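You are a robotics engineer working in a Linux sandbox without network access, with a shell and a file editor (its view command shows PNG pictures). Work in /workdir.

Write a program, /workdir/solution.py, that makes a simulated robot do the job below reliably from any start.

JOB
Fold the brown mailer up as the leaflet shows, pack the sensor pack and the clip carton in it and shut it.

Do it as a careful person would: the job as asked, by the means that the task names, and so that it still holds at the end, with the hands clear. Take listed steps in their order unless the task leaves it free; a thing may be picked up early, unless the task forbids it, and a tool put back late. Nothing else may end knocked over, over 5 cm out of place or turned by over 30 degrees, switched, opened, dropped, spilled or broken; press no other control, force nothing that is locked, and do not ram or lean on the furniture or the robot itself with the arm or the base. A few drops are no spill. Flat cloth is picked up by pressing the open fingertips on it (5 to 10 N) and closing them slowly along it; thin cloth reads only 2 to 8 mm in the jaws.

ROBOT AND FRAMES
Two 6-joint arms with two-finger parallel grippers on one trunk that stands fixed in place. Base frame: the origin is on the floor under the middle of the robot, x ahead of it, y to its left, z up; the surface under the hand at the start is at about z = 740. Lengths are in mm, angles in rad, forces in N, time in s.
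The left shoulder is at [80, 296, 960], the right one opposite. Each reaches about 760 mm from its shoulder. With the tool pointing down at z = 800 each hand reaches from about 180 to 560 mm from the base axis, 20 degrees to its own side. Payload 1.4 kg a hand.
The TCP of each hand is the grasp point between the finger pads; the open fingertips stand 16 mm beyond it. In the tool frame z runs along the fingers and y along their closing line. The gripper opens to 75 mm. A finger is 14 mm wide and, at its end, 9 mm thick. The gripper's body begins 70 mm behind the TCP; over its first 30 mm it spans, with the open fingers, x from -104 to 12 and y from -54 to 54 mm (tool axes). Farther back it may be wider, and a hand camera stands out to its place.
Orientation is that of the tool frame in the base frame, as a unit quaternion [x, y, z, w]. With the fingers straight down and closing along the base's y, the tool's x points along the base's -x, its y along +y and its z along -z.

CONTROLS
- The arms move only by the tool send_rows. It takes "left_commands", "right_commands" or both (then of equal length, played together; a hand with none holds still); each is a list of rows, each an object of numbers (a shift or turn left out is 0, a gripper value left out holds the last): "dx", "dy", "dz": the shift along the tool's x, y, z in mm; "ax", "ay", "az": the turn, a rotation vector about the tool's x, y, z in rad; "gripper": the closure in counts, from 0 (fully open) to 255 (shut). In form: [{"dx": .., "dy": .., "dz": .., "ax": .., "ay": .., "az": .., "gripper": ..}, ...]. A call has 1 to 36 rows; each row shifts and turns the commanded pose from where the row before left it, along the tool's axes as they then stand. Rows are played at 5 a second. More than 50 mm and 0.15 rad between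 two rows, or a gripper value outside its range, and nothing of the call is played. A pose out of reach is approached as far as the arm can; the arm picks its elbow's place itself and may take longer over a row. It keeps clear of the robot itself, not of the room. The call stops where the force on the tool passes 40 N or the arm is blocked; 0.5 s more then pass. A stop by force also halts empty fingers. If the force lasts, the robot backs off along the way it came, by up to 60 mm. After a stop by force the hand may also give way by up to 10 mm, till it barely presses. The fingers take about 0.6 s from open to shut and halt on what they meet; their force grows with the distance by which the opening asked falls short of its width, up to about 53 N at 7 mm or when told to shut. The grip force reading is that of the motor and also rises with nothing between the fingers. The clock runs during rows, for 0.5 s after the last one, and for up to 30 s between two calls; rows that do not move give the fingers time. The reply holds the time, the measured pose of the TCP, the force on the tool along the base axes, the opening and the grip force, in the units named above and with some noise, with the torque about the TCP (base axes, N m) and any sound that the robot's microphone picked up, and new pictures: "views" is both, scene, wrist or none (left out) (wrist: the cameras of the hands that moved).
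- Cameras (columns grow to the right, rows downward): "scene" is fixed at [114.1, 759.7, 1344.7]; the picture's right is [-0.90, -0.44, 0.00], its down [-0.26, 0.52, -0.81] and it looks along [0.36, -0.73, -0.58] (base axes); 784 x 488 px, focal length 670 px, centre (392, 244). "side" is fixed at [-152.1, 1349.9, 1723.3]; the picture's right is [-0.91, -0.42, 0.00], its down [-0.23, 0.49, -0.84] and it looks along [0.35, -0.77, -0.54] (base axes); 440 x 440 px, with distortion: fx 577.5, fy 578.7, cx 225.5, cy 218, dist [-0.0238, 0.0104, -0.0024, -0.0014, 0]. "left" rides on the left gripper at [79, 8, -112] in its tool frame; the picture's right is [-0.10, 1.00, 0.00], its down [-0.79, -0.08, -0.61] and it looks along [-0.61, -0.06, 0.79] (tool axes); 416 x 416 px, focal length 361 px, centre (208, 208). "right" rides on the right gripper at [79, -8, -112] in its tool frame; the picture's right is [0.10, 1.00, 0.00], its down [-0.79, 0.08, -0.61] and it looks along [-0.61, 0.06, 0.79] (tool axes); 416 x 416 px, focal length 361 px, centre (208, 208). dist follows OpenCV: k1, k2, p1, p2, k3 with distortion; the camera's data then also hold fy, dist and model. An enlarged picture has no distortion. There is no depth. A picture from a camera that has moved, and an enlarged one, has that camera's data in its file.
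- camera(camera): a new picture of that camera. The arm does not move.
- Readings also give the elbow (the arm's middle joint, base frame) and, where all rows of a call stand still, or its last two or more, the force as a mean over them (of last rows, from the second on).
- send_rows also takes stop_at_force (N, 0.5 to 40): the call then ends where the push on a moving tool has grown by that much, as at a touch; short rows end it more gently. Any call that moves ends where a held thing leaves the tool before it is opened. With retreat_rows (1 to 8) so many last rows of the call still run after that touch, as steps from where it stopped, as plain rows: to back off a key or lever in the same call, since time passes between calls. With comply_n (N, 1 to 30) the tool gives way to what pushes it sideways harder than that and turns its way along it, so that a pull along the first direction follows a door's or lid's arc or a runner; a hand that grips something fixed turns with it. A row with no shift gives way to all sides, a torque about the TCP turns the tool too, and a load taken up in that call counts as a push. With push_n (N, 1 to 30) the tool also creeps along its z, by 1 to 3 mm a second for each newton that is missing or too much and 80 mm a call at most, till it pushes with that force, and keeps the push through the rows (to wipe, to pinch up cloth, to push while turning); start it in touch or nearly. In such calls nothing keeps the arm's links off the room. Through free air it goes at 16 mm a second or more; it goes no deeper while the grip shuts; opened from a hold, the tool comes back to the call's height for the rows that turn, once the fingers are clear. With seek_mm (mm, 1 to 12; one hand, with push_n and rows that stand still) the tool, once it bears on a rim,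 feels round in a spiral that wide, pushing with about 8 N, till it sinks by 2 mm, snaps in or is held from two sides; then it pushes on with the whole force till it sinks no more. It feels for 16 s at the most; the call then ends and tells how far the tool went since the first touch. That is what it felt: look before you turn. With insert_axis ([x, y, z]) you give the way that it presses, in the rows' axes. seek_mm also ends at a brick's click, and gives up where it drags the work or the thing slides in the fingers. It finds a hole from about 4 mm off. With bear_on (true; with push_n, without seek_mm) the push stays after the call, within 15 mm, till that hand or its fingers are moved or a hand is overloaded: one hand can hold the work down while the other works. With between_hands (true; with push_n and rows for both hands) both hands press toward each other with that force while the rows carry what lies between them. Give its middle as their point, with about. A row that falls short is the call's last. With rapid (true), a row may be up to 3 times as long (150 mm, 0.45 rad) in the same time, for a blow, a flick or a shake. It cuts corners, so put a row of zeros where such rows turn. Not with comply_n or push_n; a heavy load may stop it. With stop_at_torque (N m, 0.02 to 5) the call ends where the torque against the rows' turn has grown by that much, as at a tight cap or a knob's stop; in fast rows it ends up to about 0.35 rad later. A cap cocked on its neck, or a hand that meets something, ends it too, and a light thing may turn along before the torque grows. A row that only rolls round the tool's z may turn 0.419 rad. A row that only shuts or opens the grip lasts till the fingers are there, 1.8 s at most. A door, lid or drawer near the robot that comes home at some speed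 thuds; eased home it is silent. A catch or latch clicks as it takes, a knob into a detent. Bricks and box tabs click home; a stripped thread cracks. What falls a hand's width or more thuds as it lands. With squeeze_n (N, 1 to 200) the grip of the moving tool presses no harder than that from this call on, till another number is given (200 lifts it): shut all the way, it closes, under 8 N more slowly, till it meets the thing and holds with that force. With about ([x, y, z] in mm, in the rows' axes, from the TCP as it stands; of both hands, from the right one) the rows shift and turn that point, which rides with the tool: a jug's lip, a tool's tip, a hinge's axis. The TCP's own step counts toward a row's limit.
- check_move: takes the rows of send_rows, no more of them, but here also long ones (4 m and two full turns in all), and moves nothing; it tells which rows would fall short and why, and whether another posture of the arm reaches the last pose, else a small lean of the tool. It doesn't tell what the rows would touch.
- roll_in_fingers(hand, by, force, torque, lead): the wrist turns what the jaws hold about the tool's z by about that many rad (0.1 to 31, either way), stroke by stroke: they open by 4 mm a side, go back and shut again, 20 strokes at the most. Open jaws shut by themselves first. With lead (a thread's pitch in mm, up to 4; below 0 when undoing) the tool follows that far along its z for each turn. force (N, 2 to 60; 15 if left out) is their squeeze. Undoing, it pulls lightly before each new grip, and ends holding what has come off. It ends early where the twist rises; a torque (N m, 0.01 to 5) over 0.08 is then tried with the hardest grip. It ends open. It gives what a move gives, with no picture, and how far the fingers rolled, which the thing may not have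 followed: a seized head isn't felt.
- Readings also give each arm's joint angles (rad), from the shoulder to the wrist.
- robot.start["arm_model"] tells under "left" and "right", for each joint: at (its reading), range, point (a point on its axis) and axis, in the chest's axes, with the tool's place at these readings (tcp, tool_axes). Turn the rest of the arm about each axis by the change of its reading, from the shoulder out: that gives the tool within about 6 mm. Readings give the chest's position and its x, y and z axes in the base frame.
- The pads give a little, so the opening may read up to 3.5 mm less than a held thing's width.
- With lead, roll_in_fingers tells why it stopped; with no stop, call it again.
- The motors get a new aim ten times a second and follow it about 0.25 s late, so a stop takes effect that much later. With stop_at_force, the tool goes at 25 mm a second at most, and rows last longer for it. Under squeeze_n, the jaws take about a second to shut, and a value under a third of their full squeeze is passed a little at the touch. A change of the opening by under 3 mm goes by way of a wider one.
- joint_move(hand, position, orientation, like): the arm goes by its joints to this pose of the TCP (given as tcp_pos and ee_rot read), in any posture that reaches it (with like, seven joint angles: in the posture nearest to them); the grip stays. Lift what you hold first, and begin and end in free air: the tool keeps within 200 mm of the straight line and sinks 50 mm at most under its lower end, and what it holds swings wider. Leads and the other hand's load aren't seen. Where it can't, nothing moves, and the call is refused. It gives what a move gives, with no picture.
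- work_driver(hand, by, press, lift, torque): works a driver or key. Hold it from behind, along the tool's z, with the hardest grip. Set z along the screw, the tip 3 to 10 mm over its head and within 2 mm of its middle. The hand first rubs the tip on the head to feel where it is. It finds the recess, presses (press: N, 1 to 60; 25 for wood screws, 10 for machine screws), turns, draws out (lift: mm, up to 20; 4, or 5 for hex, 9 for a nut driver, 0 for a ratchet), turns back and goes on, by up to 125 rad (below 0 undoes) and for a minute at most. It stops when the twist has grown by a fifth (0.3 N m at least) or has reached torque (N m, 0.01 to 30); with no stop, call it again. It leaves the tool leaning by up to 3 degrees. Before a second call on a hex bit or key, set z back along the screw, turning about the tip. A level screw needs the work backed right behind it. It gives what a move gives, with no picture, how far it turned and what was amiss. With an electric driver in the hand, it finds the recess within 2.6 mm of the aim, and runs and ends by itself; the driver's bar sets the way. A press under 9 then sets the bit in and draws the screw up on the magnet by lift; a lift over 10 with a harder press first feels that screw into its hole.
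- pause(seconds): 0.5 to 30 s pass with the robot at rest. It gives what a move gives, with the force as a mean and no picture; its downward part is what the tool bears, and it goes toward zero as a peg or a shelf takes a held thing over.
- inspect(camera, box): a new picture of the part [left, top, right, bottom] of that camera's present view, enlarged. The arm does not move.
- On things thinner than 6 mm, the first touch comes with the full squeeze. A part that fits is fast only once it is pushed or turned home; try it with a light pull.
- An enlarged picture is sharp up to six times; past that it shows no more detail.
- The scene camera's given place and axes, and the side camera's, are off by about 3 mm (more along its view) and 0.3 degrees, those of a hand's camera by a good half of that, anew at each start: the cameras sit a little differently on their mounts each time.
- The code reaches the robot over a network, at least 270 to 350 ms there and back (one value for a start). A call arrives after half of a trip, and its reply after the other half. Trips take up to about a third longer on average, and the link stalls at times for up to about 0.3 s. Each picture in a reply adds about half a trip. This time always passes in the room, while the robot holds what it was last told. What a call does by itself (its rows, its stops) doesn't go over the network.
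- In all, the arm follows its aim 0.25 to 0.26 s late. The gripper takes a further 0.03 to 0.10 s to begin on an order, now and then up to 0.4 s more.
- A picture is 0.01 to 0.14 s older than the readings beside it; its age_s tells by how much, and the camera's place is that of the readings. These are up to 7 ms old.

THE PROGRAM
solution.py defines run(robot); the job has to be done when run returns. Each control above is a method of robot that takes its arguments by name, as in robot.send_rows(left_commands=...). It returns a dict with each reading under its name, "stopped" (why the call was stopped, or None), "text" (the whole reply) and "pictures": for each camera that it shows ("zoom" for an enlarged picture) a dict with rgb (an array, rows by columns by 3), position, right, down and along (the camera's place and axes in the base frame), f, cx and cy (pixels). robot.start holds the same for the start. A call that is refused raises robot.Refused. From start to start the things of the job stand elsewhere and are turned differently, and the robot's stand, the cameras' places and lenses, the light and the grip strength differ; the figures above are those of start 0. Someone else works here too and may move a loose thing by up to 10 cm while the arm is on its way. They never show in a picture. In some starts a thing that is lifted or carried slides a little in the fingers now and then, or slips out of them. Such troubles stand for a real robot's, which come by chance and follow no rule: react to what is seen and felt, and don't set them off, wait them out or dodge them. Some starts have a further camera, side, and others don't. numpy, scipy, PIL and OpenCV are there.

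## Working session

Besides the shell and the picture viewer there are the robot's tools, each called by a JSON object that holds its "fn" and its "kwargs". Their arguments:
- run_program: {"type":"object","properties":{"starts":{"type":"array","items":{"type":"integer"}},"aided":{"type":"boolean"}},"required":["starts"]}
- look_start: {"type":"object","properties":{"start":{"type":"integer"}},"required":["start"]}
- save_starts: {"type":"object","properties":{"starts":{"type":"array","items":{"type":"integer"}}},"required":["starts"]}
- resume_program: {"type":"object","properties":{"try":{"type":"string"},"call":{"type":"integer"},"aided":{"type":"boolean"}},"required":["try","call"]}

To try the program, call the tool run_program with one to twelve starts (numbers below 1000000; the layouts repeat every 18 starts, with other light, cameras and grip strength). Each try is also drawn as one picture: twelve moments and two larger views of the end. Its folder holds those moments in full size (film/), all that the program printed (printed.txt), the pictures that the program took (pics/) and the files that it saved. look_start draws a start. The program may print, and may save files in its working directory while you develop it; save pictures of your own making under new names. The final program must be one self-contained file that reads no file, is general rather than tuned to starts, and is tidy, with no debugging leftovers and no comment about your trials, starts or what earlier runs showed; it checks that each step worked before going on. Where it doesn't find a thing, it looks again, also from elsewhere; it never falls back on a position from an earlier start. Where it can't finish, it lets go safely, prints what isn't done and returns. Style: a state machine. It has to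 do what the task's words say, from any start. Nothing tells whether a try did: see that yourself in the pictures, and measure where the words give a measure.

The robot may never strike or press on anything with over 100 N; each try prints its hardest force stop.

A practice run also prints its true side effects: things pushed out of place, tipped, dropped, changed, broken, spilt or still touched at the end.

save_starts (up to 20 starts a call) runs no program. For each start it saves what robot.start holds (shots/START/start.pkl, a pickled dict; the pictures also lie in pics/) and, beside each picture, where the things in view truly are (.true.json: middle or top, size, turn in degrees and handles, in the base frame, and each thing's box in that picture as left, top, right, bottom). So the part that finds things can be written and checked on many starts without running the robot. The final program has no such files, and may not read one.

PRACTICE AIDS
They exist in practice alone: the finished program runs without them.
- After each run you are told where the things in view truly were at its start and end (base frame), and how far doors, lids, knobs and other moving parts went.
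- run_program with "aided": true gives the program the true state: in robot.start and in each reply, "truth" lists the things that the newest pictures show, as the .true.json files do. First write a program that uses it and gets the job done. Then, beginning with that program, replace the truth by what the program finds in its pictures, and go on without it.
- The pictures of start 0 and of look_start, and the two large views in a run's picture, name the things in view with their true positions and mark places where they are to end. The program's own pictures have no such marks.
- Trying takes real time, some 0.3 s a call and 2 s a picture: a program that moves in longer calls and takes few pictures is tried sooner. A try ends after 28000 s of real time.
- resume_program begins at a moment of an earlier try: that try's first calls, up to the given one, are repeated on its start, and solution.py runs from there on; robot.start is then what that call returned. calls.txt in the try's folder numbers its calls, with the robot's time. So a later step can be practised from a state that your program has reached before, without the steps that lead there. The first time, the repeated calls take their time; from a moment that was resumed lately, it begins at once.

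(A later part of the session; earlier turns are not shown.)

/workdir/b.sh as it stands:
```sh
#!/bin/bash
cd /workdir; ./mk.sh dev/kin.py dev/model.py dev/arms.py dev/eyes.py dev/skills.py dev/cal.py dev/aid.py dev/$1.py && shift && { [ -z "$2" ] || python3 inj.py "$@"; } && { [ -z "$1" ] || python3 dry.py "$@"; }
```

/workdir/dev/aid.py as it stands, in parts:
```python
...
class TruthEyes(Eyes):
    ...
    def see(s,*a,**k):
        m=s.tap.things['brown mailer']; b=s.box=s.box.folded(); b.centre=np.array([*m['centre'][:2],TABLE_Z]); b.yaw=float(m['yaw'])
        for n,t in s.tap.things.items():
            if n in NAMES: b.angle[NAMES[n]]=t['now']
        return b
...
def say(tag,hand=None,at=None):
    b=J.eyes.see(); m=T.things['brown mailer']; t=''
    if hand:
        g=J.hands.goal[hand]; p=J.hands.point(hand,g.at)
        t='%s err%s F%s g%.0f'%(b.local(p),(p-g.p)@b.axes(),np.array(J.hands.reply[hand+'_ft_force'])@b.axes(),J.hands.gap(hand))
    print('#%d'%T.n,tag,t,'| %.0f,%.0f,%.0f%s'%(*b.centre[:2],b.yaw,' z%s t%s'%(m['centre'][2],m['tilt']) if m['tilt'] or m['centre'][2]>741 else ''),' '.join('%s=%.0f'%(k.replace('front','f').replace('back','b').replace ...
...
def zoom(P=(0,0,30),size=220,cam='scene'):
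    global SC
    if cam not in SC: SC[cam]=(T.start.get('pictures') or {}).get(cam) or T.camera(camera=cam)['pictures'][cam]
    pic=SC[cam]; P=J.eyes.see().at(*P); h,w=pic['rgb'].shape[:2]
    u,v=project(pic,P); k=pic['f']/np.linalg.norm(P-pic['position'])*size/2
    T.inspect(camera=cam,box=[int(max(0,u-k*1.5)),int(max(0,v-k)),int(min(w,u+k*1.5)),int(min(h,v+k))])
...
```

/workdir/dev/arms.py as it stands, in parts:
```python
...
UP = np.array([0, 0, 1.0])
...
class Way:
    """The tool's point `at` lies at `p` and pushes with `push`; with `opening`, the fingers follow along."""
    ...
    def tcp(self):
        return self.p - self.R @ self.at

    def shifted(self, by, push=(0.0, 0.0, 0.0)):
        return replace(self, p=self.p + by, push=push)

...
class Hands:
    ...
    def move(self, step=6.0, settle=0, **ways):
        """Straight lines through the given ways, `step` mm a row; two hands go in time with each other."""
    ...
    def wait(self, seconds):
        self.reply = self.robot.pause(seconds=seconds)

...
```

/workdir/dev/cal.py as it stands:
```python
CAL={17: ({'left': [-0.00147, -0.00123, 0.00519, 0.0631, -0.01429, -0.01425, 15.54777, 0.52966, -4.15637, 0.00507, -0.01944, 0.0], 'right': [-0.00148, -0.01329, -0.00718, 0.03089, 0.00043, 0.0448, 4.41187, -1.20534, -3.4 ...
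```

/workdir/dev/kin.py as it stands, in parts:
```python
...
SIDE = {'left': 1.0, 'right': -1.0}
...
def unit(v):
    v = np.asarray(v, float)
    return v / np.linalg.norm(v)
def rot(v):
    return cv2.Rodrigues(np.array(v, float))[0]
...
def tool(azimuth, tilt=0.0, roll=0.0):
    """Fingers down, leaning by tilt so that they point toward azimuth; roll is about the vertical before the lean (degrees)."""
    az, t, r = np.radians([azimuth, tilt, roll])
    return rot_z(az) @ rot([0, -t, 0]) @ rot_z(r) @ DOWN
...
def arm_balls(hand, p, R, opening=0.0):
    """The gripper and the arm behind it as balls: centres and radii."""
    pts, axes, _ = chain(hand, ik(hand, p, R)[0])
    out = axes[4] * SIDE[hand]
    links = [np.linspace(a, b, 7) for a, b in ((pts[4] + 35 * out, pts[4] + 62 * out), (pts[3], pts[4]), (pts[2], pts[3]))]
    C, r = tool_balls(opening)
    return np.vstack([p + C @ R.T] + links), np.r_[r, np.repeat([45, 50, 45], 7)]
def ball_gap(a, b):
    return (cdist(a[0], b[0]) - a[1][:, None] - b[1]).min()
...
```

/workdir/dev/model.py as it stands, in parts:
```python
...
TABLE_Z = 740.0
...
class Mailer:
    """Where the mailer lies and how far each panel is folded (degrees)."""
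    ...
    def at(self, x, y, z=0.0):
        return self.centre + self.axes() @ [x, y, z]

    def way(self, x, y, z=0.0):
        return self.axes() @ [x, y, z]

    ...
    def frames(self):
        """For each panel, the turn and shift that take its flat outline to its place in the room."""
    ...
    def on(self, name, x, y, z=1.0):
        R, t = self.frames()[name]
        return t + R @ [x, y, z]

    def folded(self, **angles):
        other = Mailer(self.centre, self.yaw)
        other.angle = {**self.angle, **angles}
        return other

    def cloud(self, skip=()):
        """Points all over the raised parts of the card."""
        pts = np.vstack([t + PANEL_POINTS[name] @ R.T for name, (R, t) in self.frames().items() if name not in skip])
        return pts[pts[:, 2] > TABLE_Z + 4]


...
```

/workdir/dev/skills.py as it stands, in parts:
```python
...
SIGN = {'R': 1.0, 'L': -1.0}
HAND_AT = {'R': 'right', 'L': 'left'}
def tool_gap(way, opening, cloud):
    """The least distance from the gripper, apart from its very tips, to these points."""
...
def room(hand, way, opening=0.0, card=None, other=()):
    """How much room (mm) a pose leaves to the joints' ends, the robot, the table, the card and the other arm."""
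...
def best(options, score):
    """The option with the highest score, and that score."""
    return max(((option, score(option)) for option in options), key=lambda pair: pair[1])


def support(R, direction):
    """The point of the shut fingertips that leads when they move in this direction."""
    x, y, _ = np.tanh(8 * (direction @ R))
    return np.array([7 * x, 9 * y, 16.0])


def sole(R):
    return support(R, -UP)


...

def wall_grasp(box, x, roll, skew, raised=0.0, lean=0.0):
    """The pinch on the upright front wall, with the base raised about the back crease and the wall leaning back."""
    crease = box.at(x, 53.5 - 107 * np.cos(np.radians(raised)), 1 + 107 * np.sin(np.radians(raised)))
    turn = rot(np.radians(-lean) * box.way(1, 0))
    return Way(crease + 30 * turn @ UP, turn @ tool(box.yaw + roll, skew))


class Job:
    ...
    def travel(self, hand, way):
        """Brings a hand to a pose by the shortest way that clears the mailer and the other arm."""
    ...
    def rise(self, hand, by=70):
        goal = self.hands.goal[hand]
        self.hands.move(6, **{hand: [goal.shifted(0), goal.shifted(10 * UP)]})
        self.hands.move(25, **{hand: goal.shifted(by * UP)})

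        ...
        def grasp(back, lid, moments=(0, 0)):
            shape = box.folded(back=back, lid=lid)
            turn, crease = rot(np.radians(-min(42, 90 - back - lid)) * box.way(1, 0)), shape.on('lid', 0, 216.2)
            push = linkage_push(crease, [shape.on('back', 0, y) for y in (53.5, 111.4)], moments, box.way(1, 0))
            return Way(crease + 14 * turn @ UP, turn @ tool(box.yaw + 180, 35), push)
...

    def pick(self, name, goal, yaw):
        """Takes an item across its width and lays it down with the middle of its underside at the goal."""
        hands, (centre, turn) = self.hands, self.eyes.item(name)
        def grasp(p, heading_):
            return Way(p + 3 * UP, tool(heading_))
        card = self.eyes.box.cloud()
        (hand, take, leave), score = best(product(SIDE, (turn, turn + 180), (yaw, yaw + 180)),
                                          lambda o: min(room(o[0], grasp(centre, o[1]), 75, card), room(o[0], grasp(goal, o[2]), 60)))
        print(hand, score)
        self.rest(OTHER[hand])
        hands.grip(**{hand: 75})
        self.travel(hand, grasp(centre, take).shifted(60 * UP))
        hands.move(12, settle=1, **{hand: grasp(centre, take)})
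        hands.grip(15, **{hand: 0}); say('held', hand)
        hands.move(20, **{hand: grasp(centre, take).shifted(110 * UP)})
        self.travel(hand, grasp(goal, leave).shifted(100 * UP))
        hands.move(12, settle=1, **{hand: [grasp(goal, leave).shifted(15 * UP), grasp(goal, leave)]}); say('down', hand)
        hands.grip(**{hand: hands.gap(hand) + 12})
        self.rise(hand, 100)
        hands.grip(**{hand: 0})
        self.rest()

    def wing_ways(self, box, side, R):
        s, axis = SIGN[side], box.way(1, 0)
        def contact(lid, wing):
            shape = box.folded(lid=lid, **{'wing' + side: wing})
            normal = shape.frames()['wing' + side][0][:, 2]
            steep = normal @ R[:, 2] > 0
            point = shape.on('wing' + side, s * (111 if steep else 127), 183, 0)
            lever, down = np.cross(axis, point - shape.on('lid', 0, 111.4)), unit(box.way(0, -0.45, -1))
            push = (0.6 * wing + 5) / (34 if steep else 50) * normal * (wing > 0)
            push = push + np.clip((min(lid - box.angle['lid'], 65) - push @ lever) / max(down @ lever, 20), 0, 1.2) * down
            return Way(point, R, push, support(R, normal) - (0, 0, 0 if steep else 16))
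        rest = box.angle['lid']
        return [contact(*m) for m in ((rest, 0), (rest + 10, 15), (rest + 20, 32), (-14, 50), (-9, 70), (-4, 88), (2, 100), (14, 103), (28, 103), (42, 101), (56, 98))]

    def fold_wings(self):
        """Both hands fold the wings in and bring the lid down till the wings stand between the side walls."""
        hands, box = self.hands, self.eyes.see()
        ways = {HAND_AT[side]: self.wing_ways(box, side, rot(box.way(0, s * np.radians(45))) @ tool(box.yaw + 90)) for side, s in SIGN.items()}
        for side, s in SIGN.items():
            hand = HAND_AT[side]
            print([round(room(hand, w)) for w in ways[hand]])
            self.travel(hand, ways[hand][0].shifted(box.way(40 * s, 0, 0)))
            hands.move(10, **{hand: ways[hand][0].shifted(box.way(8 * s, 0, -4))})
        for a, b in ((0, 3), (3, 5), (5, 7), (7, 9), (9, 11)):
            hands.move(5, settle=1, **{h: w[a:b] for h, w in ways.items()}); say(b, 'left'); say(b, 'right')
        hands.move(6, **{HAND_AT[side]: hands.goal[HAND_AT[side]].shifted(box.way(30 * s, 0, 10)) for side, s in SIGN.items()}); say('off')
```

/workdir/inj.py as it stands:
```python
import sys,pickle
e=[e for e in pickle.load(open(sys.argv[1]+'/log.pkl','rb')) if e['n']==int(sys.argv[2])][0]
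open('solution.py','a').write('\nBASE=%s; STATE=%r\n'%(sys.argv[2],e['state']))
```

```bash
cd /workdir && python3 - <<'E'
s=open('dev/skills.py').read()
s=s.replace("def pick(self, name, goal, yaw):","def pick(self, name, goal, yaw, tilts=(0,)):")
s=s.replace("""        def grasp(p, heading_):
            return Way(p + 3 * UP, tool(heading_))""","""        def grasp(p, azimuth, tilt):
            R = tool(azimuth, tilt)
            return Way(p + 3 * UP, R, at=(sole(R)[0], 0, 16))""")
s=s.replace("""(hand, take, leave), score = best(product(SIDE, (turn, turn + 180), (yaw, yaw + 180)),
                                          lambda o: min(room(o[0], grasp(centre, o[1]), 75, card), room(o[0], grasp(goal, o[2]), 60)))""",
"""(hand, take, leave, tilt), score = best(product(SIDE, (turn, turn + 180), (yaw, yaw + 180), tilts),
                                                lambda o: min(room(o[0], grasp(centre, o[1], o[3]), 75, card), room(o[0], grasp(goal, o[2], o[3]), 60), 25) - abs(o[3]) / 10)
        take, leave = grasp(centre, take, tilt), grasp(goal, leave, tilt)""")
s=s.replace("grasp(centre, take)","take").replace("grasp(goal, leave)","leave")
open('dev/skills.py','w').write(s)
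E
cat > dev/x12.py <<'E'
START=17
def exp():
    say('start')
    b=J.eyes.see(); J.pick('sensor pack',b.at(0,4,2),b.yaw)
    J.pick('clip carton',np.array([380,-300,TABLE_Z]),-30,(0,-15,-28))
    if type(T.r).__name__=='M': T.things['clip carton']={'centre':[380,-300,748],'yaw':-30}; T.r.cur['truth']=[]
    b=J.eyes.see(); J.pick('clip carton',b.at(0,4,19),b.yaw)
    say('packed'); print([T.things[n]['centre'] for n in ('sensor pack','clip carton')]); zoom((0,0,30),200)
E
./b.sh x12 runs/050_start17 239
```

```text
left 25.0
right 16.472909845423867
right 25.0
[[310.0, 270.0, 748.0], [380, -300, 748]]
```

{"fn": "resume_program", "kwargs": {"try": "runs/050_start17", "call": 239, "aided": true}}

```text
start 17: the program ran to its end; ended at 741 s after 38 calls; force stops 0; side effects: none; picture: runs/051_start17/film.png
truly, at the start (base frame, mm): brown mailer middle [387.0, 68.0, 741.0], turned -149.0 degrees; sensor pack middle [382.0, 270.0, 748.0], turned -12.0 degrees; brown mailer inside top [389.0, 65.0, 742.0], turned -149.0 degrees; clip carton middle [284.0, -147.0, 748.0], turned -23.0 degrees; brown mailer front wall middle [344.0, 138.0, 741.0], turned to 0.0 degrees (shut 90.0, open 0.0); brown mailer right inner wall middle [236.0, -24.0, 741.0], turned to 0.0 degrees (shut 90.0, open 0.0); brown mailer right wall top middle [262.0, -8.0, 741.0], turned to 0.0 degrees (shut 90.0, open 0.0); brown mailer right front ear middle [254.0, 82.0, 741.0], turned to -0.0 degrees (shut 90.0, open 0.0); brown mailer right back ear middle [338.0, -56.0, 741.0], turned to 0.0 degrees (shut 90.0, open 0.0); brown mailer right outer wall middle [289.0, 8.0, 741.0], turned to -0.0 degrees (shut 90.0, open 0.0); brown mailer left front ear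 middle [436.0, 193.0, 741.0], turned to -0.0 degrees (shut 90.0, open 0.0); brown mailer right lid wing middle [389.0, -125.0, 741.0], turned to 0.0 degrees (shut 90.0, open 0.0); brown mailer back wall middle [430.0, -2.0, 741.0], turned to -0.0 degrees (shut 90.0, open 0.0); brown mailer left outer wall middle [485.0, 128.0, 741.0], turned to -0.0 degrees (shut 90.0, open 0.0); brown mailer lid middle [472.0, -72.0, 741.0], turned to -0.0 degrees (shut 90.0, open 0.0); brown mailer left wall top middle [512.0, 144.0, 741.0], turned to 0.0 degrees (shut 90.0, open 0.0)
truly, at the end (base frame, mm): brown mailer middle [423.0, 0.0, 741.0], turned -91.0 degrees; sensor pack middle [426.0, 1.0, 750.0], turned -91.0 degrees; brown mailer inside top [427.0, 0.0, 742.0], turned -91.0 degrees; clip carton middle [427.0, 1.0, 767.0], turned 89.0 degrees; brown mailer right wall top middle [421.0, -84.0, 799.0], turned to 88.9 degrees (shut 90.0, open 0.0); brown mailer left wall top middle [424.0, 84.0, 799.0], turned to 91.6 degrees (shut 90.0, open 0.0); brown mailer right front ear middle [389.0, -83.0, 770.0], turned to 89.4 degrees (shut 90.0, open 0.0); brown mailer left front ear middle [392.0, 84.0, 770.0], turned to 89.4 degrees (shut 90.0, open 0.0); brown mailer right outer wall middle [421.0, -86.0, 770.0], turned to 89.5 degrees (shut 90.0, open 0.0); brown mailer left outer wall middle [424.0, 86.0, 770.0], turned to 89.5 degrees (shut 90.0, open 0.0); brown mailer right inner wall middle [421.0, -81.0, 771.0], turned to 90.7 degrees (shut 90.0, open 0.0); brown mailer left inner wall middle [424.0, 82.0, 770.0], turned to 88.8 degrees (shut 90.0, open 0.0); brown mailer right lid wing middle [520.0, -101.0, 834.0], turned to 0.4 degrees (shut 90.0, open 0.0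); brown mailer right back ear middle [454.0, -84.0, 770.0], turned to 89.4 degrees (shut 90.0, open 0.0); brown mailer left lid wing middle [523.0, 98.0, 835.0], turned to 1.3 degrees (shut 90.0, open 0.0); brown mailer left back ear middle [457.0, 83.0, 770.0], turned to 89.4 degrees (shut 90.0, open 0.0)
truly, parts that move: brown mailer front wall turns from 90 (shut) to 0 (open) degrees: 0 at the start, 0 to 86.7 on the way, 85.7 at the end; brown mailer right inner wall turns from 90 (shut) to 0 (open) degrees: 0 at the start, 0 to 107.6 on the way, 90.7 at the end; brown mailer right wall top turns from 90 (shut) to 0 (open) degrees: 0 at the start, 0 to 96.4 on the way, 88.9 at the end; brown mailer right front ear turns from 90 (shut) to 0 (open) degrees: -0 at the start, -0 to 90 on the way, 89.4 at the end; brown mailer right back ear turns from 90 (shut) to 0 (open) degrees: 0 at the start, 0 to 90 on the way, 89.4 at the end; brown mailer right outer wall turns from 90 (shut) to 0 (open) degrees: -0 at the start, -0 to 90.4 on the way, 89.5 at the end; brown mailer left front ear turns from 90 (shut) to 0 (open) degrees: -0 at the start, -0 to 89.6 on the way, 89.4 at the end; brown mailer right lid wing turns from 90 (shut) to 0 (open) degrees: 0 at the start, 0 to 0.5 on the way, 0.4 at the end
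#239 start  | 421,1,-91 f=86 b=84 lid=-43
left 25.0
#243 held [-268.  -117.7   -0.8] err[-0.9 -2.1 -3.8] F[0.4 0.2 2.6] g50 | 421,1,-91 f=86 b=85 lid=-43
#246 down [-0.3  0.9  1.3] err[-0.3 -3.1 -3.7] F[ 0.4 -1.3  1.4] g50 | 421,1,-91 f=86 b=85 lid=-44
right 22.104713696143545
#255 held [ 153.6 -188.2    1.9] err[ 0.3 -4.8 -1.1] F[-0.   1.5  0.5] g45 | 423,0,-91 f=86 b=85 lid=-44
#258 down [300.5 -42.3   2.1] err[-0.2 -4.5 -0.9] F[-0.8 -1.6  0.8] g45 | 423,0,-91 f=86 b=85 lid=-44
right 25.0
#267 held [299.5 -40.    0.4] err[-2.2 -2.2 -2.6] F[0.4 2.1 1.9] g45 | 423,0,-91 f=86 b=85 lid=-44
#270 down [ 1.4  1.8 18.9] err[ 1.4 -2.2 -3.1] F[ 0.7 -0.3  0. ] g45 | 423,0,-91 f=86 b=85 lid=-44
#275 packed  | 423,0,-91 f=86 b=85 lid=-44
[[426.0, 1.0, 750.0], [427.0, 1.0, 767.0]]
```

```bash
cd /workdir; cat > t1.py <<'E'
from off import *
import pickle
print(pickle.load(open('runs/051_start17/log.pkl','rb'))[-1]['state']['things']['leaflet'])
J=Job(None,None)
for X in (423,380):
    b=Mailer((X,0),-90).folded(front=86,back=85,lid=-44)
    res=[]
    for lean,fwd,roll in product((35,45,55,65),(-15,0,15,30),(-60,-30,0,30,60,90)):
        s=1; R=rot(b.way(0,s*np.radians(lean)))@tool(0,fwd,roll*s)
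        W=J.wing_ways(b,'R',R)
        res.append((round(min(room('right',w) for w in W)),lean,fwd,roll,round(min(tool_gap(w,0,b.folded(lid=l,wingR=a).cloud()) for w,(l,a) in zip(W,((-44, 0), (-34, 15), (-24, 32), (-14, 50), (-9, 70), (-4, 88), (2, 100), (14, 103), (28, 103), (42, 101), (56, 98)))))))
    print(X,sorted([r for r in res if r[4]>-2],reverse=True)[:8])
E
python3 t1.py
```

```text
{'name': 'leaflet', 'centre': [706.0, 52.0, 873.0], 'size': [420.0, 193.0, 265.0], 'yaw': -86.0, 'tilt': 0, 'foot_top_z': [740.0, 1005.0]}
423 [(69, 55, 30, 60, -1), (63, 35, 30, -60, -1), (60, 35, 30, 30, -1), (58, 45, 30, -60, 0), (57, 45, 30, 30, 0), (55, 65, 30, 90, -1), (53, 55, 30, 30, 0), (52, 35, 30, -30, 0)]
380 [(82, 35, 30, -60, -1), (78, 55, 30, 60, -1), (72, 35, 15, -60, 0), (68, 65, 15, 60, -1), (67, 45, 15, -60, 0), (67, 35, 15, 30, 0), (67, 35, 15, -30, 0), (64, 45, 15, 30, 0)]
```

```bash
cd /workdir && sed -i 's/rot(box.way(0, s \* np.radians(45))) @ tool(box.yaw + 90))/rot(box.way(0, s * np.radians(45))) @ tool(box.yaw + 90, 22))/' dev/skills.py && cat > dev/x13.py <<'E'
START=17
def exp():
    say('start')
    J.fold_wings(); zoom((0,0,70),260)
E
./b.sh x13 runs/051_start17 275
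```

```text
[33, 57, 83, 105, 117, 126, 134, 137, 119, 106, 97]
[25, 49, 76, 98, 111, 120, 129, 142, 124, 111, 102]
```

{"fn": "resume_program", "kwargs": {"try": "runs/051_start17", "call": 275, "aided": true}}

```text
start 17: the program ran to its end; ended at 768 s after 12 calls; force stops 0; side effects: none; picture: runs/052_start17/film.png
truly, at the start (base frame, mm): brown mailer middle [387.0, 68.0, 741.0], turned -149.0 degrees; sensor pack middle [382.0, 270.0, 748.0], turned -12.0 degrees; brown mailer inside top [389.0, 65.0, 742.0], turned -149.0 degrees; clip carton middle [284.0, -147.0, 748.0], turned -23.0 degrees; brown mailer front wall middle [344.0, 138.0, 741.0], turned to 0.0 degrees (shut 90.0, open 0.0); brown mailer right inner wall middle [236.0, -24.0, 741.0], turned to 0.0 degrees (shut 90.0, open 0.0); brown mailer right wall top middle [262.0, -8.0, 741.0], turned to 0.0 degrees (shut 90.0, open 0.0); brown mailer right front ear middle [254.0, 82.0, 741.0], turned to -0.0 degrees (shut 90.0, open 0.0); brown mailer right back ear middle [338.0, -56.0, 741.0], turned to 0.0 degrees (shut 90.0, open 0.0); brown mailer right outer wall middle [289.0, 8.0, 741.0], turned to -0.0 degrees (shut 90.0, open 0.0); brown mailer left front ear middle [436.0, 193.0, 741.0], turned to -0.0 degrees (shut 90.0, open 0.0); brown mailer right lid wing middle [389.0, -125.0, 741.0], turned to 0.0 degrees (shut 90.0, open 0.0); brown mailer back wall middle [430.0, -2.0, 741.0], turned to -0.0 degrees (shut 90.0, open 0.0); brown mailer left outer wall middle [485.0, 128.0, 741.0], turned to -0.0 degrees (shut 90.0, open 0.0); brown mailer lid middle [472.0, -72.0, 741.0], turned to -0.0 degrees (shut 90.0, open 0.0); brown mailer left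 wall top middle [512.0, 144.0, 741.0], turned to 0.0 degrees (shut 90.0, open 0.0)
truly, at the end (base frame, mm): brown mailer middle [407.0, 1.0, 741.0], turned -91.0 degrees; sensor pack middle [411.0, 3.0, 750.0], turned -91.0 degrees; brown mailer inside top [411.0, 1.0, 742.0], turned -91.0 degrees; clip carton middle [412.0, 2.0, 767.0], turned 89.0 degrees; brown mailer left wall top middle [408.0, 85.0, 799.0], turned to 91.5 degrees (shut 90.0, open 0.0); brown mailer right wall top middle [405.0, -83.0, 799.0], turned to 88.8 degrees (shut 90.0, open 0.0); brown mailer left lid wing middle [448.0, 89.0, 852.0], turned to 58.4 degrees (shut 90.0, open 0.0); brown mailer right lid wing middle [445.0, -89.0, 852.0], turned to 57.6 degrees (shut 90.0, open 0.0); brown mailer left outer wall middle [408.0, 87.0, 770.0], turned to 89.5 degrees (shut 90.0, open 0.0); brown mailer right outer wall middle [405.0, -85.0, 770.0], turned to 89.5 degrees (shut 90.0, open 0.0); brown mailer left inner wall middle [408.0, 82.0, 770.0], turned to 88.7 degrees (shut 90.0, open 0.0); brown mailer right inner wall middle [405.0, -80.0, 771.0], turned to 90.6 degrees (shut 90.0, open 0.0); brown mailer right front ear middle [373.0, -82.0, 770.0], turned to 89.4 degrees (shut 90.0, open 0.0); brown mailer left front ear middle [376.0, 85.0, 770.0], turned to 89.4 degrees (shut 90.0, open 0.0); brown mailer left back ear middle [441.0, 84.0, 770.0], turned to 89.4 degrees (shut 90.0, open 0.0); brown mailer lid middle [465.0, 0.0, 851.0], turned to 5.5 degrees (shut 90.0, open 0.0)
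truly, parts that move: brown mailer front wall turns from 90 (shut) to 0 (open) degrees: 0 at the start, 0 to 85.7 on the way, 85.7 at the end; brown mailer right inner wall turns from 90 (shut) to 0 (open) degrees: 0 at the start, 0 to 90.7 on the way, 90.6 at the end; brown mailer right wall top turns from 90 (shut) to 0 (open) degrees: 0 at the start, 0 to 88.9 on the way, 88.8 at the end; brown mailer right front ear turns from 90 (shut) to 0 (open) degrees: -0 at the start, -0 to 89.4 on the way, 89.4 at the end; brown mailer right back ear turns from 90 (shut) to 0 (open) degrees: 0 at the start, 0 to 0 on the way, 0 at the end; brown mailer right outer wall turns from 90 (shut) to 0 (open) degrees: -0 at the start, -0 to 89.5 on the way, 89.5 at the end; brown mailer left front ear turns from 90 (shut) to 0 (open) degrees: -0 at the start, -0 to 89.4 on the way, 89.4 at the end; brown mailer right lid wing turns from 90 (shut) to 0 (open) degrees: 0 at the start, 0 to 105 on the way, 57.6 at the end
#275 start  | 423,0,-91 f=86 b=85 lid=-44
[33, 57, 83, 105, 117, 126, 134, 137, 119, 106, 97]
[25, 49, 76, 98, 111, 120, 129, 142, 124, 111, 102]
#280 3 [-121.2   74.   130.8] err[-1.1  1.4 -2.9] F[-1.5  1.1 -0.2] g0 | 421,0,-91 z745.0 t4 f=86 b=85 lid=-19 wR=6 wL=6
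#280 3 [122.7  73.5 131.4] err[ 2.7  0.8 -2.2] F[ 1.   1.1 -0.8] g0 | 421,0,-91 z745.0 t4 f=86 b=85 lid=-19 wR=6 wL=6
#281 5 [-89.9  48.3 133. ] err[ 0.2 -1.7 -2.7] F[-2.8  1.1  0.3] g0 | 419,0,-91 z745.0 t5 f=86 b=85 lid=-21 wR=58 wL=61
#281 5 [ 91.1  50.  132.9] err[ 1.2  0.  -2.8] F[ 1.5 -0.5 -1.1] g0 | 419,0,-91 z745.0 t5 f=86 b=85 lid=-21 wR=58 wL=61
#282 7 [-72.4  32.3 126.9] err[ 0.5 -4.2 -5. ] F[-1.7  2.1 -0.7] g0 | 416,0,-91 z743.0 t2 f=86 b=85 lid=-4 wR=96 wL=99
#282 7 [ 73.5  34.1 126.8] err[ 0.8 -2.4 -5.1] F[ 1.6  0.3 -0.9] g0 | 416,0,-91 z743.0 t2 f=86 b=85 lid=-4 wR=96 wL=99
#283 9 [-69.1  13.8 109.3] err[ 1.3 -2.9 -2.6] F[-0.8  4.2 -0.9] g0 | 407,1,-91 f=86 b=85 lid=20 wR=105 wL=105
#283 9 [ 70.2  13.8 110. ] err[-1.6 -2.8 -1.8] F[ 1.6  0.8 -0.2] g0 | 407,1,-91 f=86 b=85 lid=20 wR=105 wL=105
#284 11 [-68.7  -6.2  75.8] err[ 4.5 -4.4 -2.3] F[-0.1 -0.7  1.6] g0 | 407,1,-91 f=86 b=85 lid=42 wR=100 wL=101
#284 11 [70.4 -6.2 75.1] err[-4.3 -4.3 -2.9] F[ 1.1 -0.3  0.8] g0 | 407,1,-91 f=86 b=85 lid=42 wR=100 wL=101
#285 off  | 407,1,-91 f=86 b=85 lid=6 wR=58 wL=58
```

```bash
cd /workdir; cat > t1.py <<'E'
from off import *
J=Job(None,None)
b=Mailer((405,0),-90).folded(front=86,back=85,lid=58,wingR=88,wingL=88,**{n+s:90 for n in('outer','top','inner','front_ear','back_ear') for s in 'RL'})
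def face(shape,name,x,y,R):
    n=shape.frames()[name][0][:,2]; return Way(shape.on(name,x,y,0),R,at=support(R,n))
marks=[(58,0),(58,30),(58,60),(58,90),(58,115),(74,112)]
SH=[b.folded(lid=l,tuck=t) for l,t in marks]; CL=[s.cloud() for s in SH]
RW=J.wing_ways(b.folded(lid=-44),'R',rot(b.way(0,np.radians(45)))@tool(0,22))[-1]; RB=arm_balls('right',RW.tcp(),RW.R)
def Rm(s,lean,fwd,roll): return rot(b.way(0,s*np.radians(lean)))@tool(0,fwd,roll)
A=[];Bs=[]
for x in (10,25):
  for o in product((0,15,30,45),(0,15,30,45),range(-120,121,30)):
    R=Rm(1,*o); W=[face(s,'tuck',x,249,R) for s in SH]
    g=min(tool_gap(w,0,c) for w,c in zip(W,CL)); sc=min(room('right',w) for w in W)
    if g>2 and sc>20: A.append(((x,)+o,g,sc,[arm_balls('right',w.tcp(),w.R) for w in W]))
for x in (-15,-30,-45):
  for o in product((15,30,45),(-30,-15,0,15),range(-90,91,30)):
    R=Rm(-1,*o); W=[face(s,'lid',x,181,R) for s in SH]
    g=min(tool_gap(w,0,c) for w,c in zip(W,CL)); B=[arm_balls('left',w.tcp(),w.R) for w in W]; sc=min(min(room('left',w) for w in W),ball_gap(B[0],RB))
    if g>2 and sc>20: Bs.append(((x,)+o,g,sc,B))
print(len(A),len(Bs))
res=[]
for a in A:
    for c in Bs:
        d=min(ball_gap(a[3][i],c[3][i]) for i in (0,2,4))
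        res.append((round(min(d,30)+2*min(a[1],7)+2*min(c[1],7)-(a[0][0]-c[0][0])/10+min(a[2],c[2],50)/10,1),round(d),a[0],round(a[1]),round(a[2]),c[0],round(c[1]),round(c[2])))
for r in sorted(res,reverse=True)[:12]: print(r)
E
time python3 t1.py
```

```text
58 164
(np.float64(58.0), 46, (10, 30, 30, 90), 6, 88, (-15, 30, -15, -60), 11, 84)
(np.float64(58.0), 45, (10, 30, 30, 90), 6, 88, (-15, 45, -15, 0), 10, 55)
(np.float64(58.0), 45, (10, 30, 30, 90), 6, 88, (-15, 45, -15, -60), 10, 85)
(np.float64(58.0), 40, (10, 30, 30, 90), 6, 88, (-15, 45, 0, -60), 9, 96)
(np.float64(58.0), 39, (10, 30, 30, 90), 6, 88, (-15, 45, -15, 30), 9, 52)
(np.float64(58.0), 39, (10, 30, 30, 90), 6, 88, (-15, 45, -15, -30), 10, 73)
(np.float64(58.0), 39, (10, 30, 30, 90), 6, 88, (-15, 45, -15, -90), 10, 92)
(np.float64(58.0), 38, (10, 30, 30, 90), 6, 88, (-15, 30, -15, -30), 12, 76)
(np.float64(58.0), 36, (10, 30, 30, 90), 6, 88, (-15, 30, -15, -90), 12, 89)
(np.float64(58.0), 35, (10, 30, 30, 90), 6, 88, (-15, 45, 0, 0), 9, 92)
(np.float64(58.0), 35, (10, 30, 30, 90), 6, 88, (-15, 45, 0, -30), 9, 90)
(np.float64(58.0), 35, (10, 30, 30, 90), 6, 88, (-15, 15, -15, 60), 12, 64)
real	0m19.905s
user	0m19.572s
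sys	0m0.281s
```

```bash
cd /workdir && python3 - <<'E'
s=open('dev/skills.py').read()
a=s.index("    def wing_ways(self")
s=s[:a]+'''    def fold_wings(self):
        """Both hands fold the wings in and bring the lid down till the wings stand between the side walls."""
        hands, box = self.hands, self.eyes.see()
        rest = box.angle['lid']
        def contact(side, lid, wing, slide):
            shape, R = box.folded(lid=lid, **{'wing' + side: wing}), leaning(box, 45 * SIGN[side], 22)
            normal, down = shape.frames()['wing' + side][0][:, 2], unit(box.way(0, -0.3, -1))
            steep = normal @ R[:, 2] > 0
            point = shape.on('wing' + side, SIGN[side] * (108 if steep else 127), 186, 0)
            lever = np.cross(box.way(1, 0), point - shape.on('lid', 0, 111.4))
            push = (0.6 * wing + 5) / (31 if steep else 50) * normal * (wing > 0)
            push = push + np.clip((min(lid - rest, 55) - push @ lever) / max(down @ lever, 20), 0, 1.2) * down
            return Way(point - box.way(0, slide), R, push, support(R, normal) - (0, 0, 0 if steep else 16))
        marks = ((rest, 0, 0), (rest + 10, 15, 0), (rest + 20, 32, 0), (-16, 50, 1), (-12, 70, 3), (-6, 88, 6), (0, 100, 9),
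                 (14, 103, 14), (28, 103, 18), (42, 101, 20), (58, 100, 20))
        ways = {HAND_AT[side]: [contact(side, *m) for m in marks] for side in SIGN}
        for side, s in SIGN.items():
            hand = HAND_AT[side]
            self.travel(hand, ways[hand][0].shifted(box.way(40 * s, 0, 0)))
            hands.move(10, **{hand: ways[hand][0].shifted(box.way(8 * s, 0, -4))})
        for a, b in ((0, 7), (7, 9), (9, 11)):
            hands.move(5, settle=1, **{h: w[a:b] for h, w in ways.items()}); say(b, 'left')
        box.centre = box.centre - box.way(0, 20)
        self.eyes.box = box.folded(lid=58, wingR=88, wingL=88)

    def shut_lid(self):
        """One hand keeps the lid down while the other folds the tuck flap in behind the front wall; then the lid is pressed home."""
        hands, box = self.hands, self.eyes.box
        def lid(angle, force):
            return on_face(box.folded(lid=angle), 'lid', -15, 185, leaning(box, -45, -8), force)
        def tuck(angle, fold, load=1.0):
            return on_face(box.folded(lid=angle, tuck=fold), 'tuck', 10, 249, leaning(box, 30, 30, 90), load * (0.9 * fold + 8) / 33)
        above = lid(58, 0).shifted(box.way(0, 20, 28))
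        hands.move(10, left=[hands.goal['left'].shifted(box.way(-22, 0, 5)), above.shifted(box.way(-80, 0, 0)), above]); say('over', 'left')
        hands.move(5, settle=1, left=lid(58, 1.2)); say('lid', 'left')
        hands.move(10, right=hands.goal['right'].shifted(box.way(40, 0, 15))); say('free', 'left')
        self.eyes.box = box.folded(lid=58)
        self.travel('right', tuck(58, 0, 0).shifted(25 * UP))
        folds = (0, 30, 60, 90, 115)
        hands.move(5, settle=1, left=[lid(58, 1.2)] * 3, right=[tuck(58, t) for t in folds[:3]]); say(60, 'right')
        hands.move(5, settle=1, left=[lid(58, 1.2), lid(58, 1.8)], right=[tuck(58, t) for t in folds[3:]]); say(115, 'right')
        hands.move(4, settle=1, left=[lid(66, 2), lid(75, 2.2)], right=[tuck(66, 115), tuck(75, 112)]); say('in', 'right')
        zoom((0, -30, 60), 200)
        hands.move(8, right=hands.goal['right'].shifted(box.way(15, -30, 20))); say('off', 'left')
        self.rest('right')
        hands.move(4, settle=2, left=[lid(88, 3), lid(98, 4)]); say('shut', 'left')
        hands.wait(10)
        self.rise('left'); say('end')
        self.rest()
'''
s=s.replace("def wall_grasp(",'''def leaning(box, sideways, forward, roll=0):
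    """The tool pointing down, its wrist leaning toward the mailer's right and toward its front (degrees)."""
    return rot(box.way(0, np.radians(sideways))) @ tool(box.yaw + 90, forward, roll)


def on_face(box, name, x, y, R, force):
    """The fingertips pressing on a panel's outer face."""
    normal = box.frames()[name][0][:, 2]
    return Way(box.on(name, x, y, 0), R, force * normal, support(R, normal))


def wall_grasp(''')
open('dev/skills.py','w').write(s)
s=open('dev/aid.py').read()
s=s.replace("    b=J.eyes.see(); m=T.things['brown mailer']; t=''","    keep=J.eyes.box; b=J.eyes.see(); J.eyes.box=keep; m=T.things['brown mailer']; t=''")
s=s.replace("P=J.eyes.see().at(*P)","P=J.eyes.box.at(*P)")
open('dev/aid.py','w').write(s)
E
cat > dev/x13.py <<'E'
START=17
def exp():
    say('start')
    J.fold_wings(); J.shut_lid(); zoom((0,0,40),220)
E
./b.sh x13 runs/051_start17 275
```

```text
!!gap 13 9 [402.7  13.6 859.5] [371.6  -2.1 855.5]
!!gap 14 9 [392.8  15.1 836.4] [362.6  -7.1 825. ]
```

```bash
cd /workdir && sed -i "s/'lid', -15, 185/'lid', -28, 182/" dev/skills.py && ./b.sh x13 runs/051_start17 275
```

```text
dry ok
```

{"fn": "resume_program", "kwargs": {"try": "runs/051_start17", "call": 275, "aided": true}}

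```text
start 17: the program ran to its end; ended at 820 s after 24 calls; force stops 0; side effects: none; picture: runs/053_start17/film.png
truly, at the start (base frame, mm): brown mailer middle [387.0, 68.0, 741.0], turned -149.0 degrees; sensor pack middle [382.0, 270.0, 748.0], turned -12.0 degrees; brown mailer inside top [389.0, 65.0, 742.0], turned -149.0 degrees; clip carton middle [284.0, -147.0, 748.0], turned -23.0 degrees; brown mailer front wall middle [344.0, 138.0, 741.0], turned to 0.0 degrees (shut 90.0, open 0.0); brown mailer right inner wall middle [236.0, -24.0, 741.0], turned to 0.0 degrees (shut 90.0, open 0.0); brown mailer right wall top middle [262.0, -8.0, 741.0], turned to 0.0 degrees (shut 90.0, open 0.0); brown mailer right front ear middle [254.0, 82.0, 741.0], turned to -0.0 degrees (shut 90.0, open 0.0); brown mailer right back ear middle [338.0, -56.0, 741.0], turned to 0.0 degrees (shut 90.0, open 0.0); brown mailer right outer wall middle [289.0, 8.0, 741.0], turned to -0.0 degrees (shut 90.0, open 0.0); brown mailer left front ear middle [436.0, 193.0, 741.0], turned to -0.0 degrees (shut 90.0, open 0.0); brown mailer right lid wing middle [389.0, -125.0, 741.0], turned to 0.0 degrees (shut 90.0, open 0.0); brown mailer back wall middle [430.0, -2.0, 741.0], turned to -0.0 degrees (shut 90.0, open 0.0); brown mailer left outer wall middle [485.0, 128.0, 741.0], turned to -0.0 degrees (shut 90.0, open 0.0); brown mailer lid middle [472.0, -72.0, 741.0], turned to -0.0 degrees (shut 90.0, open 0.0); brown mailer left wall top middle [512.0, 144.0, 741.0], turned to 0.0 degrees (shut 90.0, open 0.0)
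truly, at the end (base frame, mm): brown mailer middle [415.0, -40.0, 741.0], turned -102.0 degrees; sensor pack middle [417.0, -38.0, 750.0], turned -102.0 degrees; brown mailer inside top [419.0, -41.0, 742.0], turned -102.0 degrees; clip carton middle [418.0, -39.0, 767.0], turned 77.0 degrees; brown mailer right lid wing middle [440.0, -134.0, 854.0], turned to 64.9 degrees (shut 90.0, open 0.0); brown mailer right wall top middle [397.0, -122.0, 799.0], turned to 88.7 degrees (shut 90.0, open 0.0); brown mailer right front ear middle [366.0, -115.0, 770.0], turned to 89.4 degrees (shut 90.0, open 0.0); brown mailer right outer wall middle [397.0, -124.0, 770.0], turned to 89.5 degrees (shut 90.0, open 0.0); brown mailer right inner wall middle [398.0, -119.0, 771.0], turned to 90.6 degrees (shut 90.0, open 0.0); brown mailer tuck flap middle [484.0, -55.0, 929.0], turned to 0.6 degrees (shut 90.0, open 0.0); brown mailer lid middle [477.0, -54.0, 851.0], turned to -0.4 degrees (shut 90.0, open 0.0); brown mailer left front ear middle [402.0, 48.0, 770.0], turned to 89.4 degrees (shut 90.0, open 0.0); brown mailer left wall top middle [433.0, 42.0, 799.0], turned to 91.1 degrees (shut 90.0, open 0.0); brown mailer left lid wing middle [477.0, 36.0, 854.0], turned to 61.5 degrees (shut 90.0, open 0.0); brown mailer front wall middle [361.0, -28.0, 770.0], turned to 85.7 degrees (shut 90.0, open 0.0); brown mailer left outer wall middle [434.0, 44.0, 770.0], turned to 89.5 degrees (shut 90.0, open 0.0)
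truly, parts that move: brown mailer front wall turns from 90 (shut) to 0 (open) degrees: 0 at the start, 0 to 85.7 on the way, 85.7 at the end; brown mailer right inner wall turns from 90 (shut) to 0 (open) degrees: 0 at the start, 0 to 90.7 on the way, 90.6 at the end; brown mailer right wall top turns from 90 (shut) to 0 (open) degrees: 0 at the start, 0 to 88.9 on the way, 88.7 at the end; brown mailer right front ear turns from 90 (shut) to 0 (open) degrees: -0 at the start, -0 to 89.4 on the way, 89.4 at the end; brown mailer right back ear turns from 90 (shut) to 0 (open) degrees: 0 at the start, 0 to 89.4 on the way, 89.4 at the end; brown mailer right outer wall turns from 90 (shut) to 0 (open) degrees: -0 at the start, -0 to 89.5 on the way, 89.5 at the end; brown mailer left front ear turns from 90 (shut) to 0 (open) degrees: -0 at the start, -0 to 89.4 on the way, 89.4 at the end; brown mailer right lid wing turns from 90 (shut) to 0 (open) degrees: 0 at the start, 0 to 114.8 on the way, 64.9 at the end
#275 start  | 423,0,-91 f=86 b=85 lid=-44
#280 7 [-73.5  29.3 131.1] err[-0.1 -2.  -4.6] F[-1.4  0.6 -0.2] g0 | 418,0,-91 z743.0 t3 f=86 b=85 wR=99 wL=97
#281 9 [-69.7  10.8 113.3] err[ 2.5 -1.3 -2.5] F[-1.8  1.3  0.2] g0 | 395,0,-91 f=86 b=85 lid=22 wR=104 wL=104
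#282 11 [-69.9 -14.2  78.6] err[ 3.9 -3.2 -1.1] F[-1.5 -0.1  0.9] g0 | 395,0,-91 f=86 b=85 lid=45 wR=101 wL=99
#283 over [-62.9   0.8 129.8] err[-1.3  3.4 -0.3] F[-0.9 -2.7 -0.2] g0 | 412,-32,-106 f=86 b=85 lid=-4 wR=115 wL=110
#284 lid [-56.5 -26.8  98.5] err[-0.1 -4.8 -3.6] F[-0.7  1.7  0. ] g0 | 412,-32,-106 f=86 b=85 lid=-4 wR=115 wL=102
#285 free [-58.9 -26.4  98.5] err[-0.1 -4.9 -3.6] F[-0.5  1.7 -0.5] g0 | 412,-34,-105 f=86 b=85 lid=-4 wR=62 wL=100
#287 60 [ -9.5 -74.7  99.7] err[  7.   -2.  -10.4] F[0.2 0.2 0.7] g0 | 415,-40,-102 f=86 b=85 lid=-5 wR=65 wL=95
#288 115 [-21.5 -36.8  96.1] err[-0.6 13.6  6. ] F[ 0.8 -0.2  0.5] g0 | 415,-40,-102 f=86 b=85 lid=-2 wR=65 wL=94
#289 in [-23.9 -40.2  72.1] err[-4.3 17.  10.2] F[ 0.4  0.2 -0.3] g0 | 415,-40,-102 f=86 b=85 lid=6 wR=65 wL=95
#292 off [-65.9 -40.3  76.1] err[-2.9 -7.7 -7.8] F[0.  0.9 0. ] g0 | 415,-40,-102 f=86 b=85 lid=6 wR=65 wL=95
#294 shut [-64.9 -36.   48.6] err[-2.7  1.2 -7.5] F[0.1 3.4 1.7] g0 | 415,-40,-102 f=86 b=85 lid=5 wR=65 wL=84
#297 end  | 415,-40,-102 f=86 b=85 wR=65 wL=62
```

```bash
cd /workdir; cat > t1.py <<'E'
from off import *
b=Mailer((405,0),-90).folded(front=86,back=85,**{n+s:90 for n in('outer','top','inner','front_ear','back_ear') for s in 'RL'})
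marks=[(3,58),(3,98),(20,102),(40,102),(60,98)]
def corner(shape,side,lean,fwd,cs,sl,opening=42):
    s=SIGN[side]; fr=shape.frames(); m=-fr['lid'][0][:,2]; n=fr['wing'+side][0][:,2]
    c=unit(m*cs-s*shape.way(1,0)*np.sqrt(1-cs*cs)); z=leaning(shape,lean*s,fwd)[:,2]; z=unit(z-(z@c)*c)
    y=s*c; R=np.column_stack([np.cross(y,z),y,z])
    return Way(shape.on('wing'+side,s*107.6,111.4+sl,0),R,at=(7*np.tanh(8*n@R[:,0]),-s*opening/2,16))
res=[]
for o in product((25,35,45,55),(-20,-10,0,10,20),(0.72,),(65,75)):
    SH=[b.folded(lid=l,wingR=w,wingL=w) for l,w in marks]
    W=[corner(s,'R',*o) for s in SH]; WL=[corner(s,'L',*o) for s in SH]
    g=[round(tool_gap(w,42,s.cloud())) for w,s in zip(W,SH)]
    g2=[round(tool_gap(w,42,s.cloud(skip=('wingR','lid')))) for w,s in zip(W,SH)]
    res.append((min(g2),o,g,g2,round(min(room('right',w,42) for w in W)),round(min(ball_gap(arm_balls('left',a.tcp(),a.R,42),arm_balls('right',c.tcp(),c.R,42)) for a,c in zip(WL,W))),W[0].R[:,2],W[-1].R[:,2],W[0].R[:,0]))
for r in sorted(res,key=lambda r:-min(r[0],r[4]/2))[:12]: print(*r)
E
time python3 t1.py
```

```text
2 (25, 10, 0.72, 75) [3, 2, 4, 4, 6] [7, 2, 7, 9, 14] 9 6 [-0.2  0.1 -1. ] [ 0.2  0.5 -0.8] [-0.7  0.7  0.2]
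2 (35, 20, 0.72, 75) [3, 2, 4, 4, 6] [7, 2, 7, 9, 13] 9 6 [-0.2  0.1 -1. ] [ 0.3  0.5 -0.8] [-0.7  0.7  0.2]
-1 (25, 20, 0.72, 75) [2, -1, 2, 4, 5] [3, -1, 2, 9, 13] 31 -23 [-0.1  0.  -1. ] [ 0.4  0.5 -0.8] [-0.7  0.7  0.1]
-3 (25, 10, 0.72, 65) [5, -3, 4, 4, 6] [7, -3, 4, 14, 15] 20 6 [-0.2  0.1 -1. ] [ 0.2  0.5 -0.8] [-0.7  0.7  0.2]
-3 (35, 20, 0.72, 65) [5, -3, 4, 4, 6] [7, -3, 4, 13, 14] 21 6 [-0.2  0.1 -1. ] [ 0.3  0.5 -0.8] [-0.7  0.7  0.2]
-9 (25, 20, 0.72, 65) [-1, -9, -3, 4, 5] [-1, -9, -3, 8, 14] 42 -23 [-0.1  0.  -1. ] [ 0.4  0.5 -0.8] [-0.7  0.7  0.1]
3 (25, 0, 0.72, 65) [5, 3, 4, 5, 8] [11, 3, 11, 16, 17] -107 33 [-0.2  0.2 -0.9] [ 0.1  0.6 -0.8] [-0.7  0.7  0.3]
4 (35, 10, 0.72, 65) [5, 4, 4, 5, 7] [12, 4, 11, 15, 15] -112 38 [-0.3  0.2 -0.9] [ 0.2  0.6 -0.8] [-0.6  0.7  0.3]
4 (45, 20, 0.72, 65) [5, 4, 4, 5, 6] [12, 4, 10, 14, 15] -115 40 [-0.3  0.2 -0.9] [ 0.3  0.5 -0.8] [-0.6  0.7  0.3]
6 (25, 0, 0.72, 75) [5, 4, 4, 5, 8] [9, 6, 9, 13, 17] -119 33 [-0.2  0.2 -0.9] [ 0.1  0.6 -0.8] [-0.7  0.7  0.3]
7 (35, 10, 0.72, 75) [5, 4, 4, 5, 7] [10, 7, 9, 12, 16] -125 38 [-0.3  0.2 -0.9] [ 0.2  0.6 -0.8] [-0.6  0.7  0.3]
7 (45, 20, 0.72, 75) [5, 4, 4, 5, 6] [10, 7, 9, 11, 13] -129 40 [-0.3  0.2 -0.9] [ 0.3  0.5 -0.8] [-0.6  0.7  0.3]
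real	0m3.845s
user	0m3.663s
sys	0m0.241s
```

```bash
cd /workdir && cat > t1.py <<'E'
from off import *
b=Mailer((405,0),-90).folded(front=86,back=85,**{n+s:90 for n in('outer','top','inner','front_ear','back_ear') for s in 'RL'})
marks=[(3,58),(3,98),(20,102),(40,102),(60,98)]
def corner(shape,side,lean,fwd,r0,r1,sl):
    s=SIGN[side]; fr=shape.frames(); m=-fr['lid'][0][:,2]; n=fr['wing'+side][0][:,2]
    R=leaning(shape,lean*s,fwd,-s*np.interp(shape.angle['lid'],(3,60),(r0,r1)))
    op=30/(s*R[:,1]@m)
    return Way(shape.on('wing'+side,s*107.6,111.4+sl,0),R,at=(7*np.tanh(8*n@R[:,0]),-s*op/2,16),opening=op)
res=[]
for o in product((25,35,45),(0,10,20),(35,45,55),(20,35),(68,)):
    SH=[b.folded(lid=l,wingR=w,wingL=w) for l,w in marks]
    W=[corner(s,'R',*o) for s in SH]; WL=[corner(s,'L',*o) for s in SH]
    g=[round(tool_gap(w,w.opening,s.cloud())) for w,s in zip(W,SH)]
    A=[(s.frames()['lid'][0].T@(w.tcp()+w.R@[0,w.opening/2,16]-s.frames()['lid'][1]))[:2]-[0,111.4] for w,s in zip(W,SH)]
    res.append((min(g),o,g,round(min(room('right',w,42) for w in W)),round(min(ball_gap(arm_balls('left',a.tcp(),a.R,42),arm_balls('right',c.tcp(),c.R,42)) for a,c in zip(WL,W))),[round(w.opening) for w in W],A[1],A[-1]))
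for r in sorted(res,key=lambda r:-min(r[0],r[3]/6,r[4]/6))[:12]: print(*r)
E
time python3 t1.py
```

```text
0 (35, 0, 35, 20, 68) [4, 0, 3, 6, 8] 76 74 [54, 54, 49, 46, 47] [41.5 92.3] [40.1 63.5]
0 (35, 0, 35, 35, 68) [4, 0, 5, 8, 8] 76 81 [54, 54, 44, 41, 42] [41.5 92.3] [49.5 53.6]
0 (35, 0, 45, 20, 68) [4, 0, 4, 5, 8] 79 74 [43, 43, 42, 44, 47] [53.4 84. ] [40.1 63.5]
0 (35, 0, 45, 35, 68) [4, 0, 5, 7, 8] 79 89 [43, 43, 40, 39, 42] [53.4 84. ] [49.5 53.6]
0 (35, 0, 55, 20, 68) [7, 0, 5, 8, 8] 84 74 [37, 37, 38, 42, 47] [61.6 78.1] [40.1 63.5]
0 (35, 0, 55, 35, 68) [7, 0, 5, 6, 8] 84 89 [37, 37, 36, 38, 42] [61.6 78.1] [49.5 53.6]
0 (45, 0, 45, 20, 68) [6, 0, 4, 5, 8] 72 89 [44, 44, 41, 40, 41] [56.1 87.5] [49.  66.3]
0 (45, 0, 45, 35, 68) [6, 0, 4, 7, 9] 72 100 [44, 44, 38, 36, 37] [56.1 87.5] [55.6 56.6]
0 (45, 0, 55, 20, 68) [7, 0, 4, 5, 8] 76 89 [37, 37, 37, 38, 41] [63.3 80.3] [49.  66.3]
0 (45, 0, 55, 35, 68) [7, 0, 4, 7, 9] 76 101 [37, 37, 35, 35, 37] [63.3 80.3] [55.6 56.6]
-1 (25, 0, 35, 20, 68) [4, -1, 5, 6, 6] 82 55 [53, 53, 51, 53, 58] [38.4 86.1] [27.5 59.2]
-1 (25, 0, 35, 35, 68) [4, -1, 4, 7, 6] 82 73 [53, 53, 47, 45, 49] [38.4 86.1] [41.7 49. ]
real	0m4.755s
user	0m4.837s
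sys	0m0.116s
```

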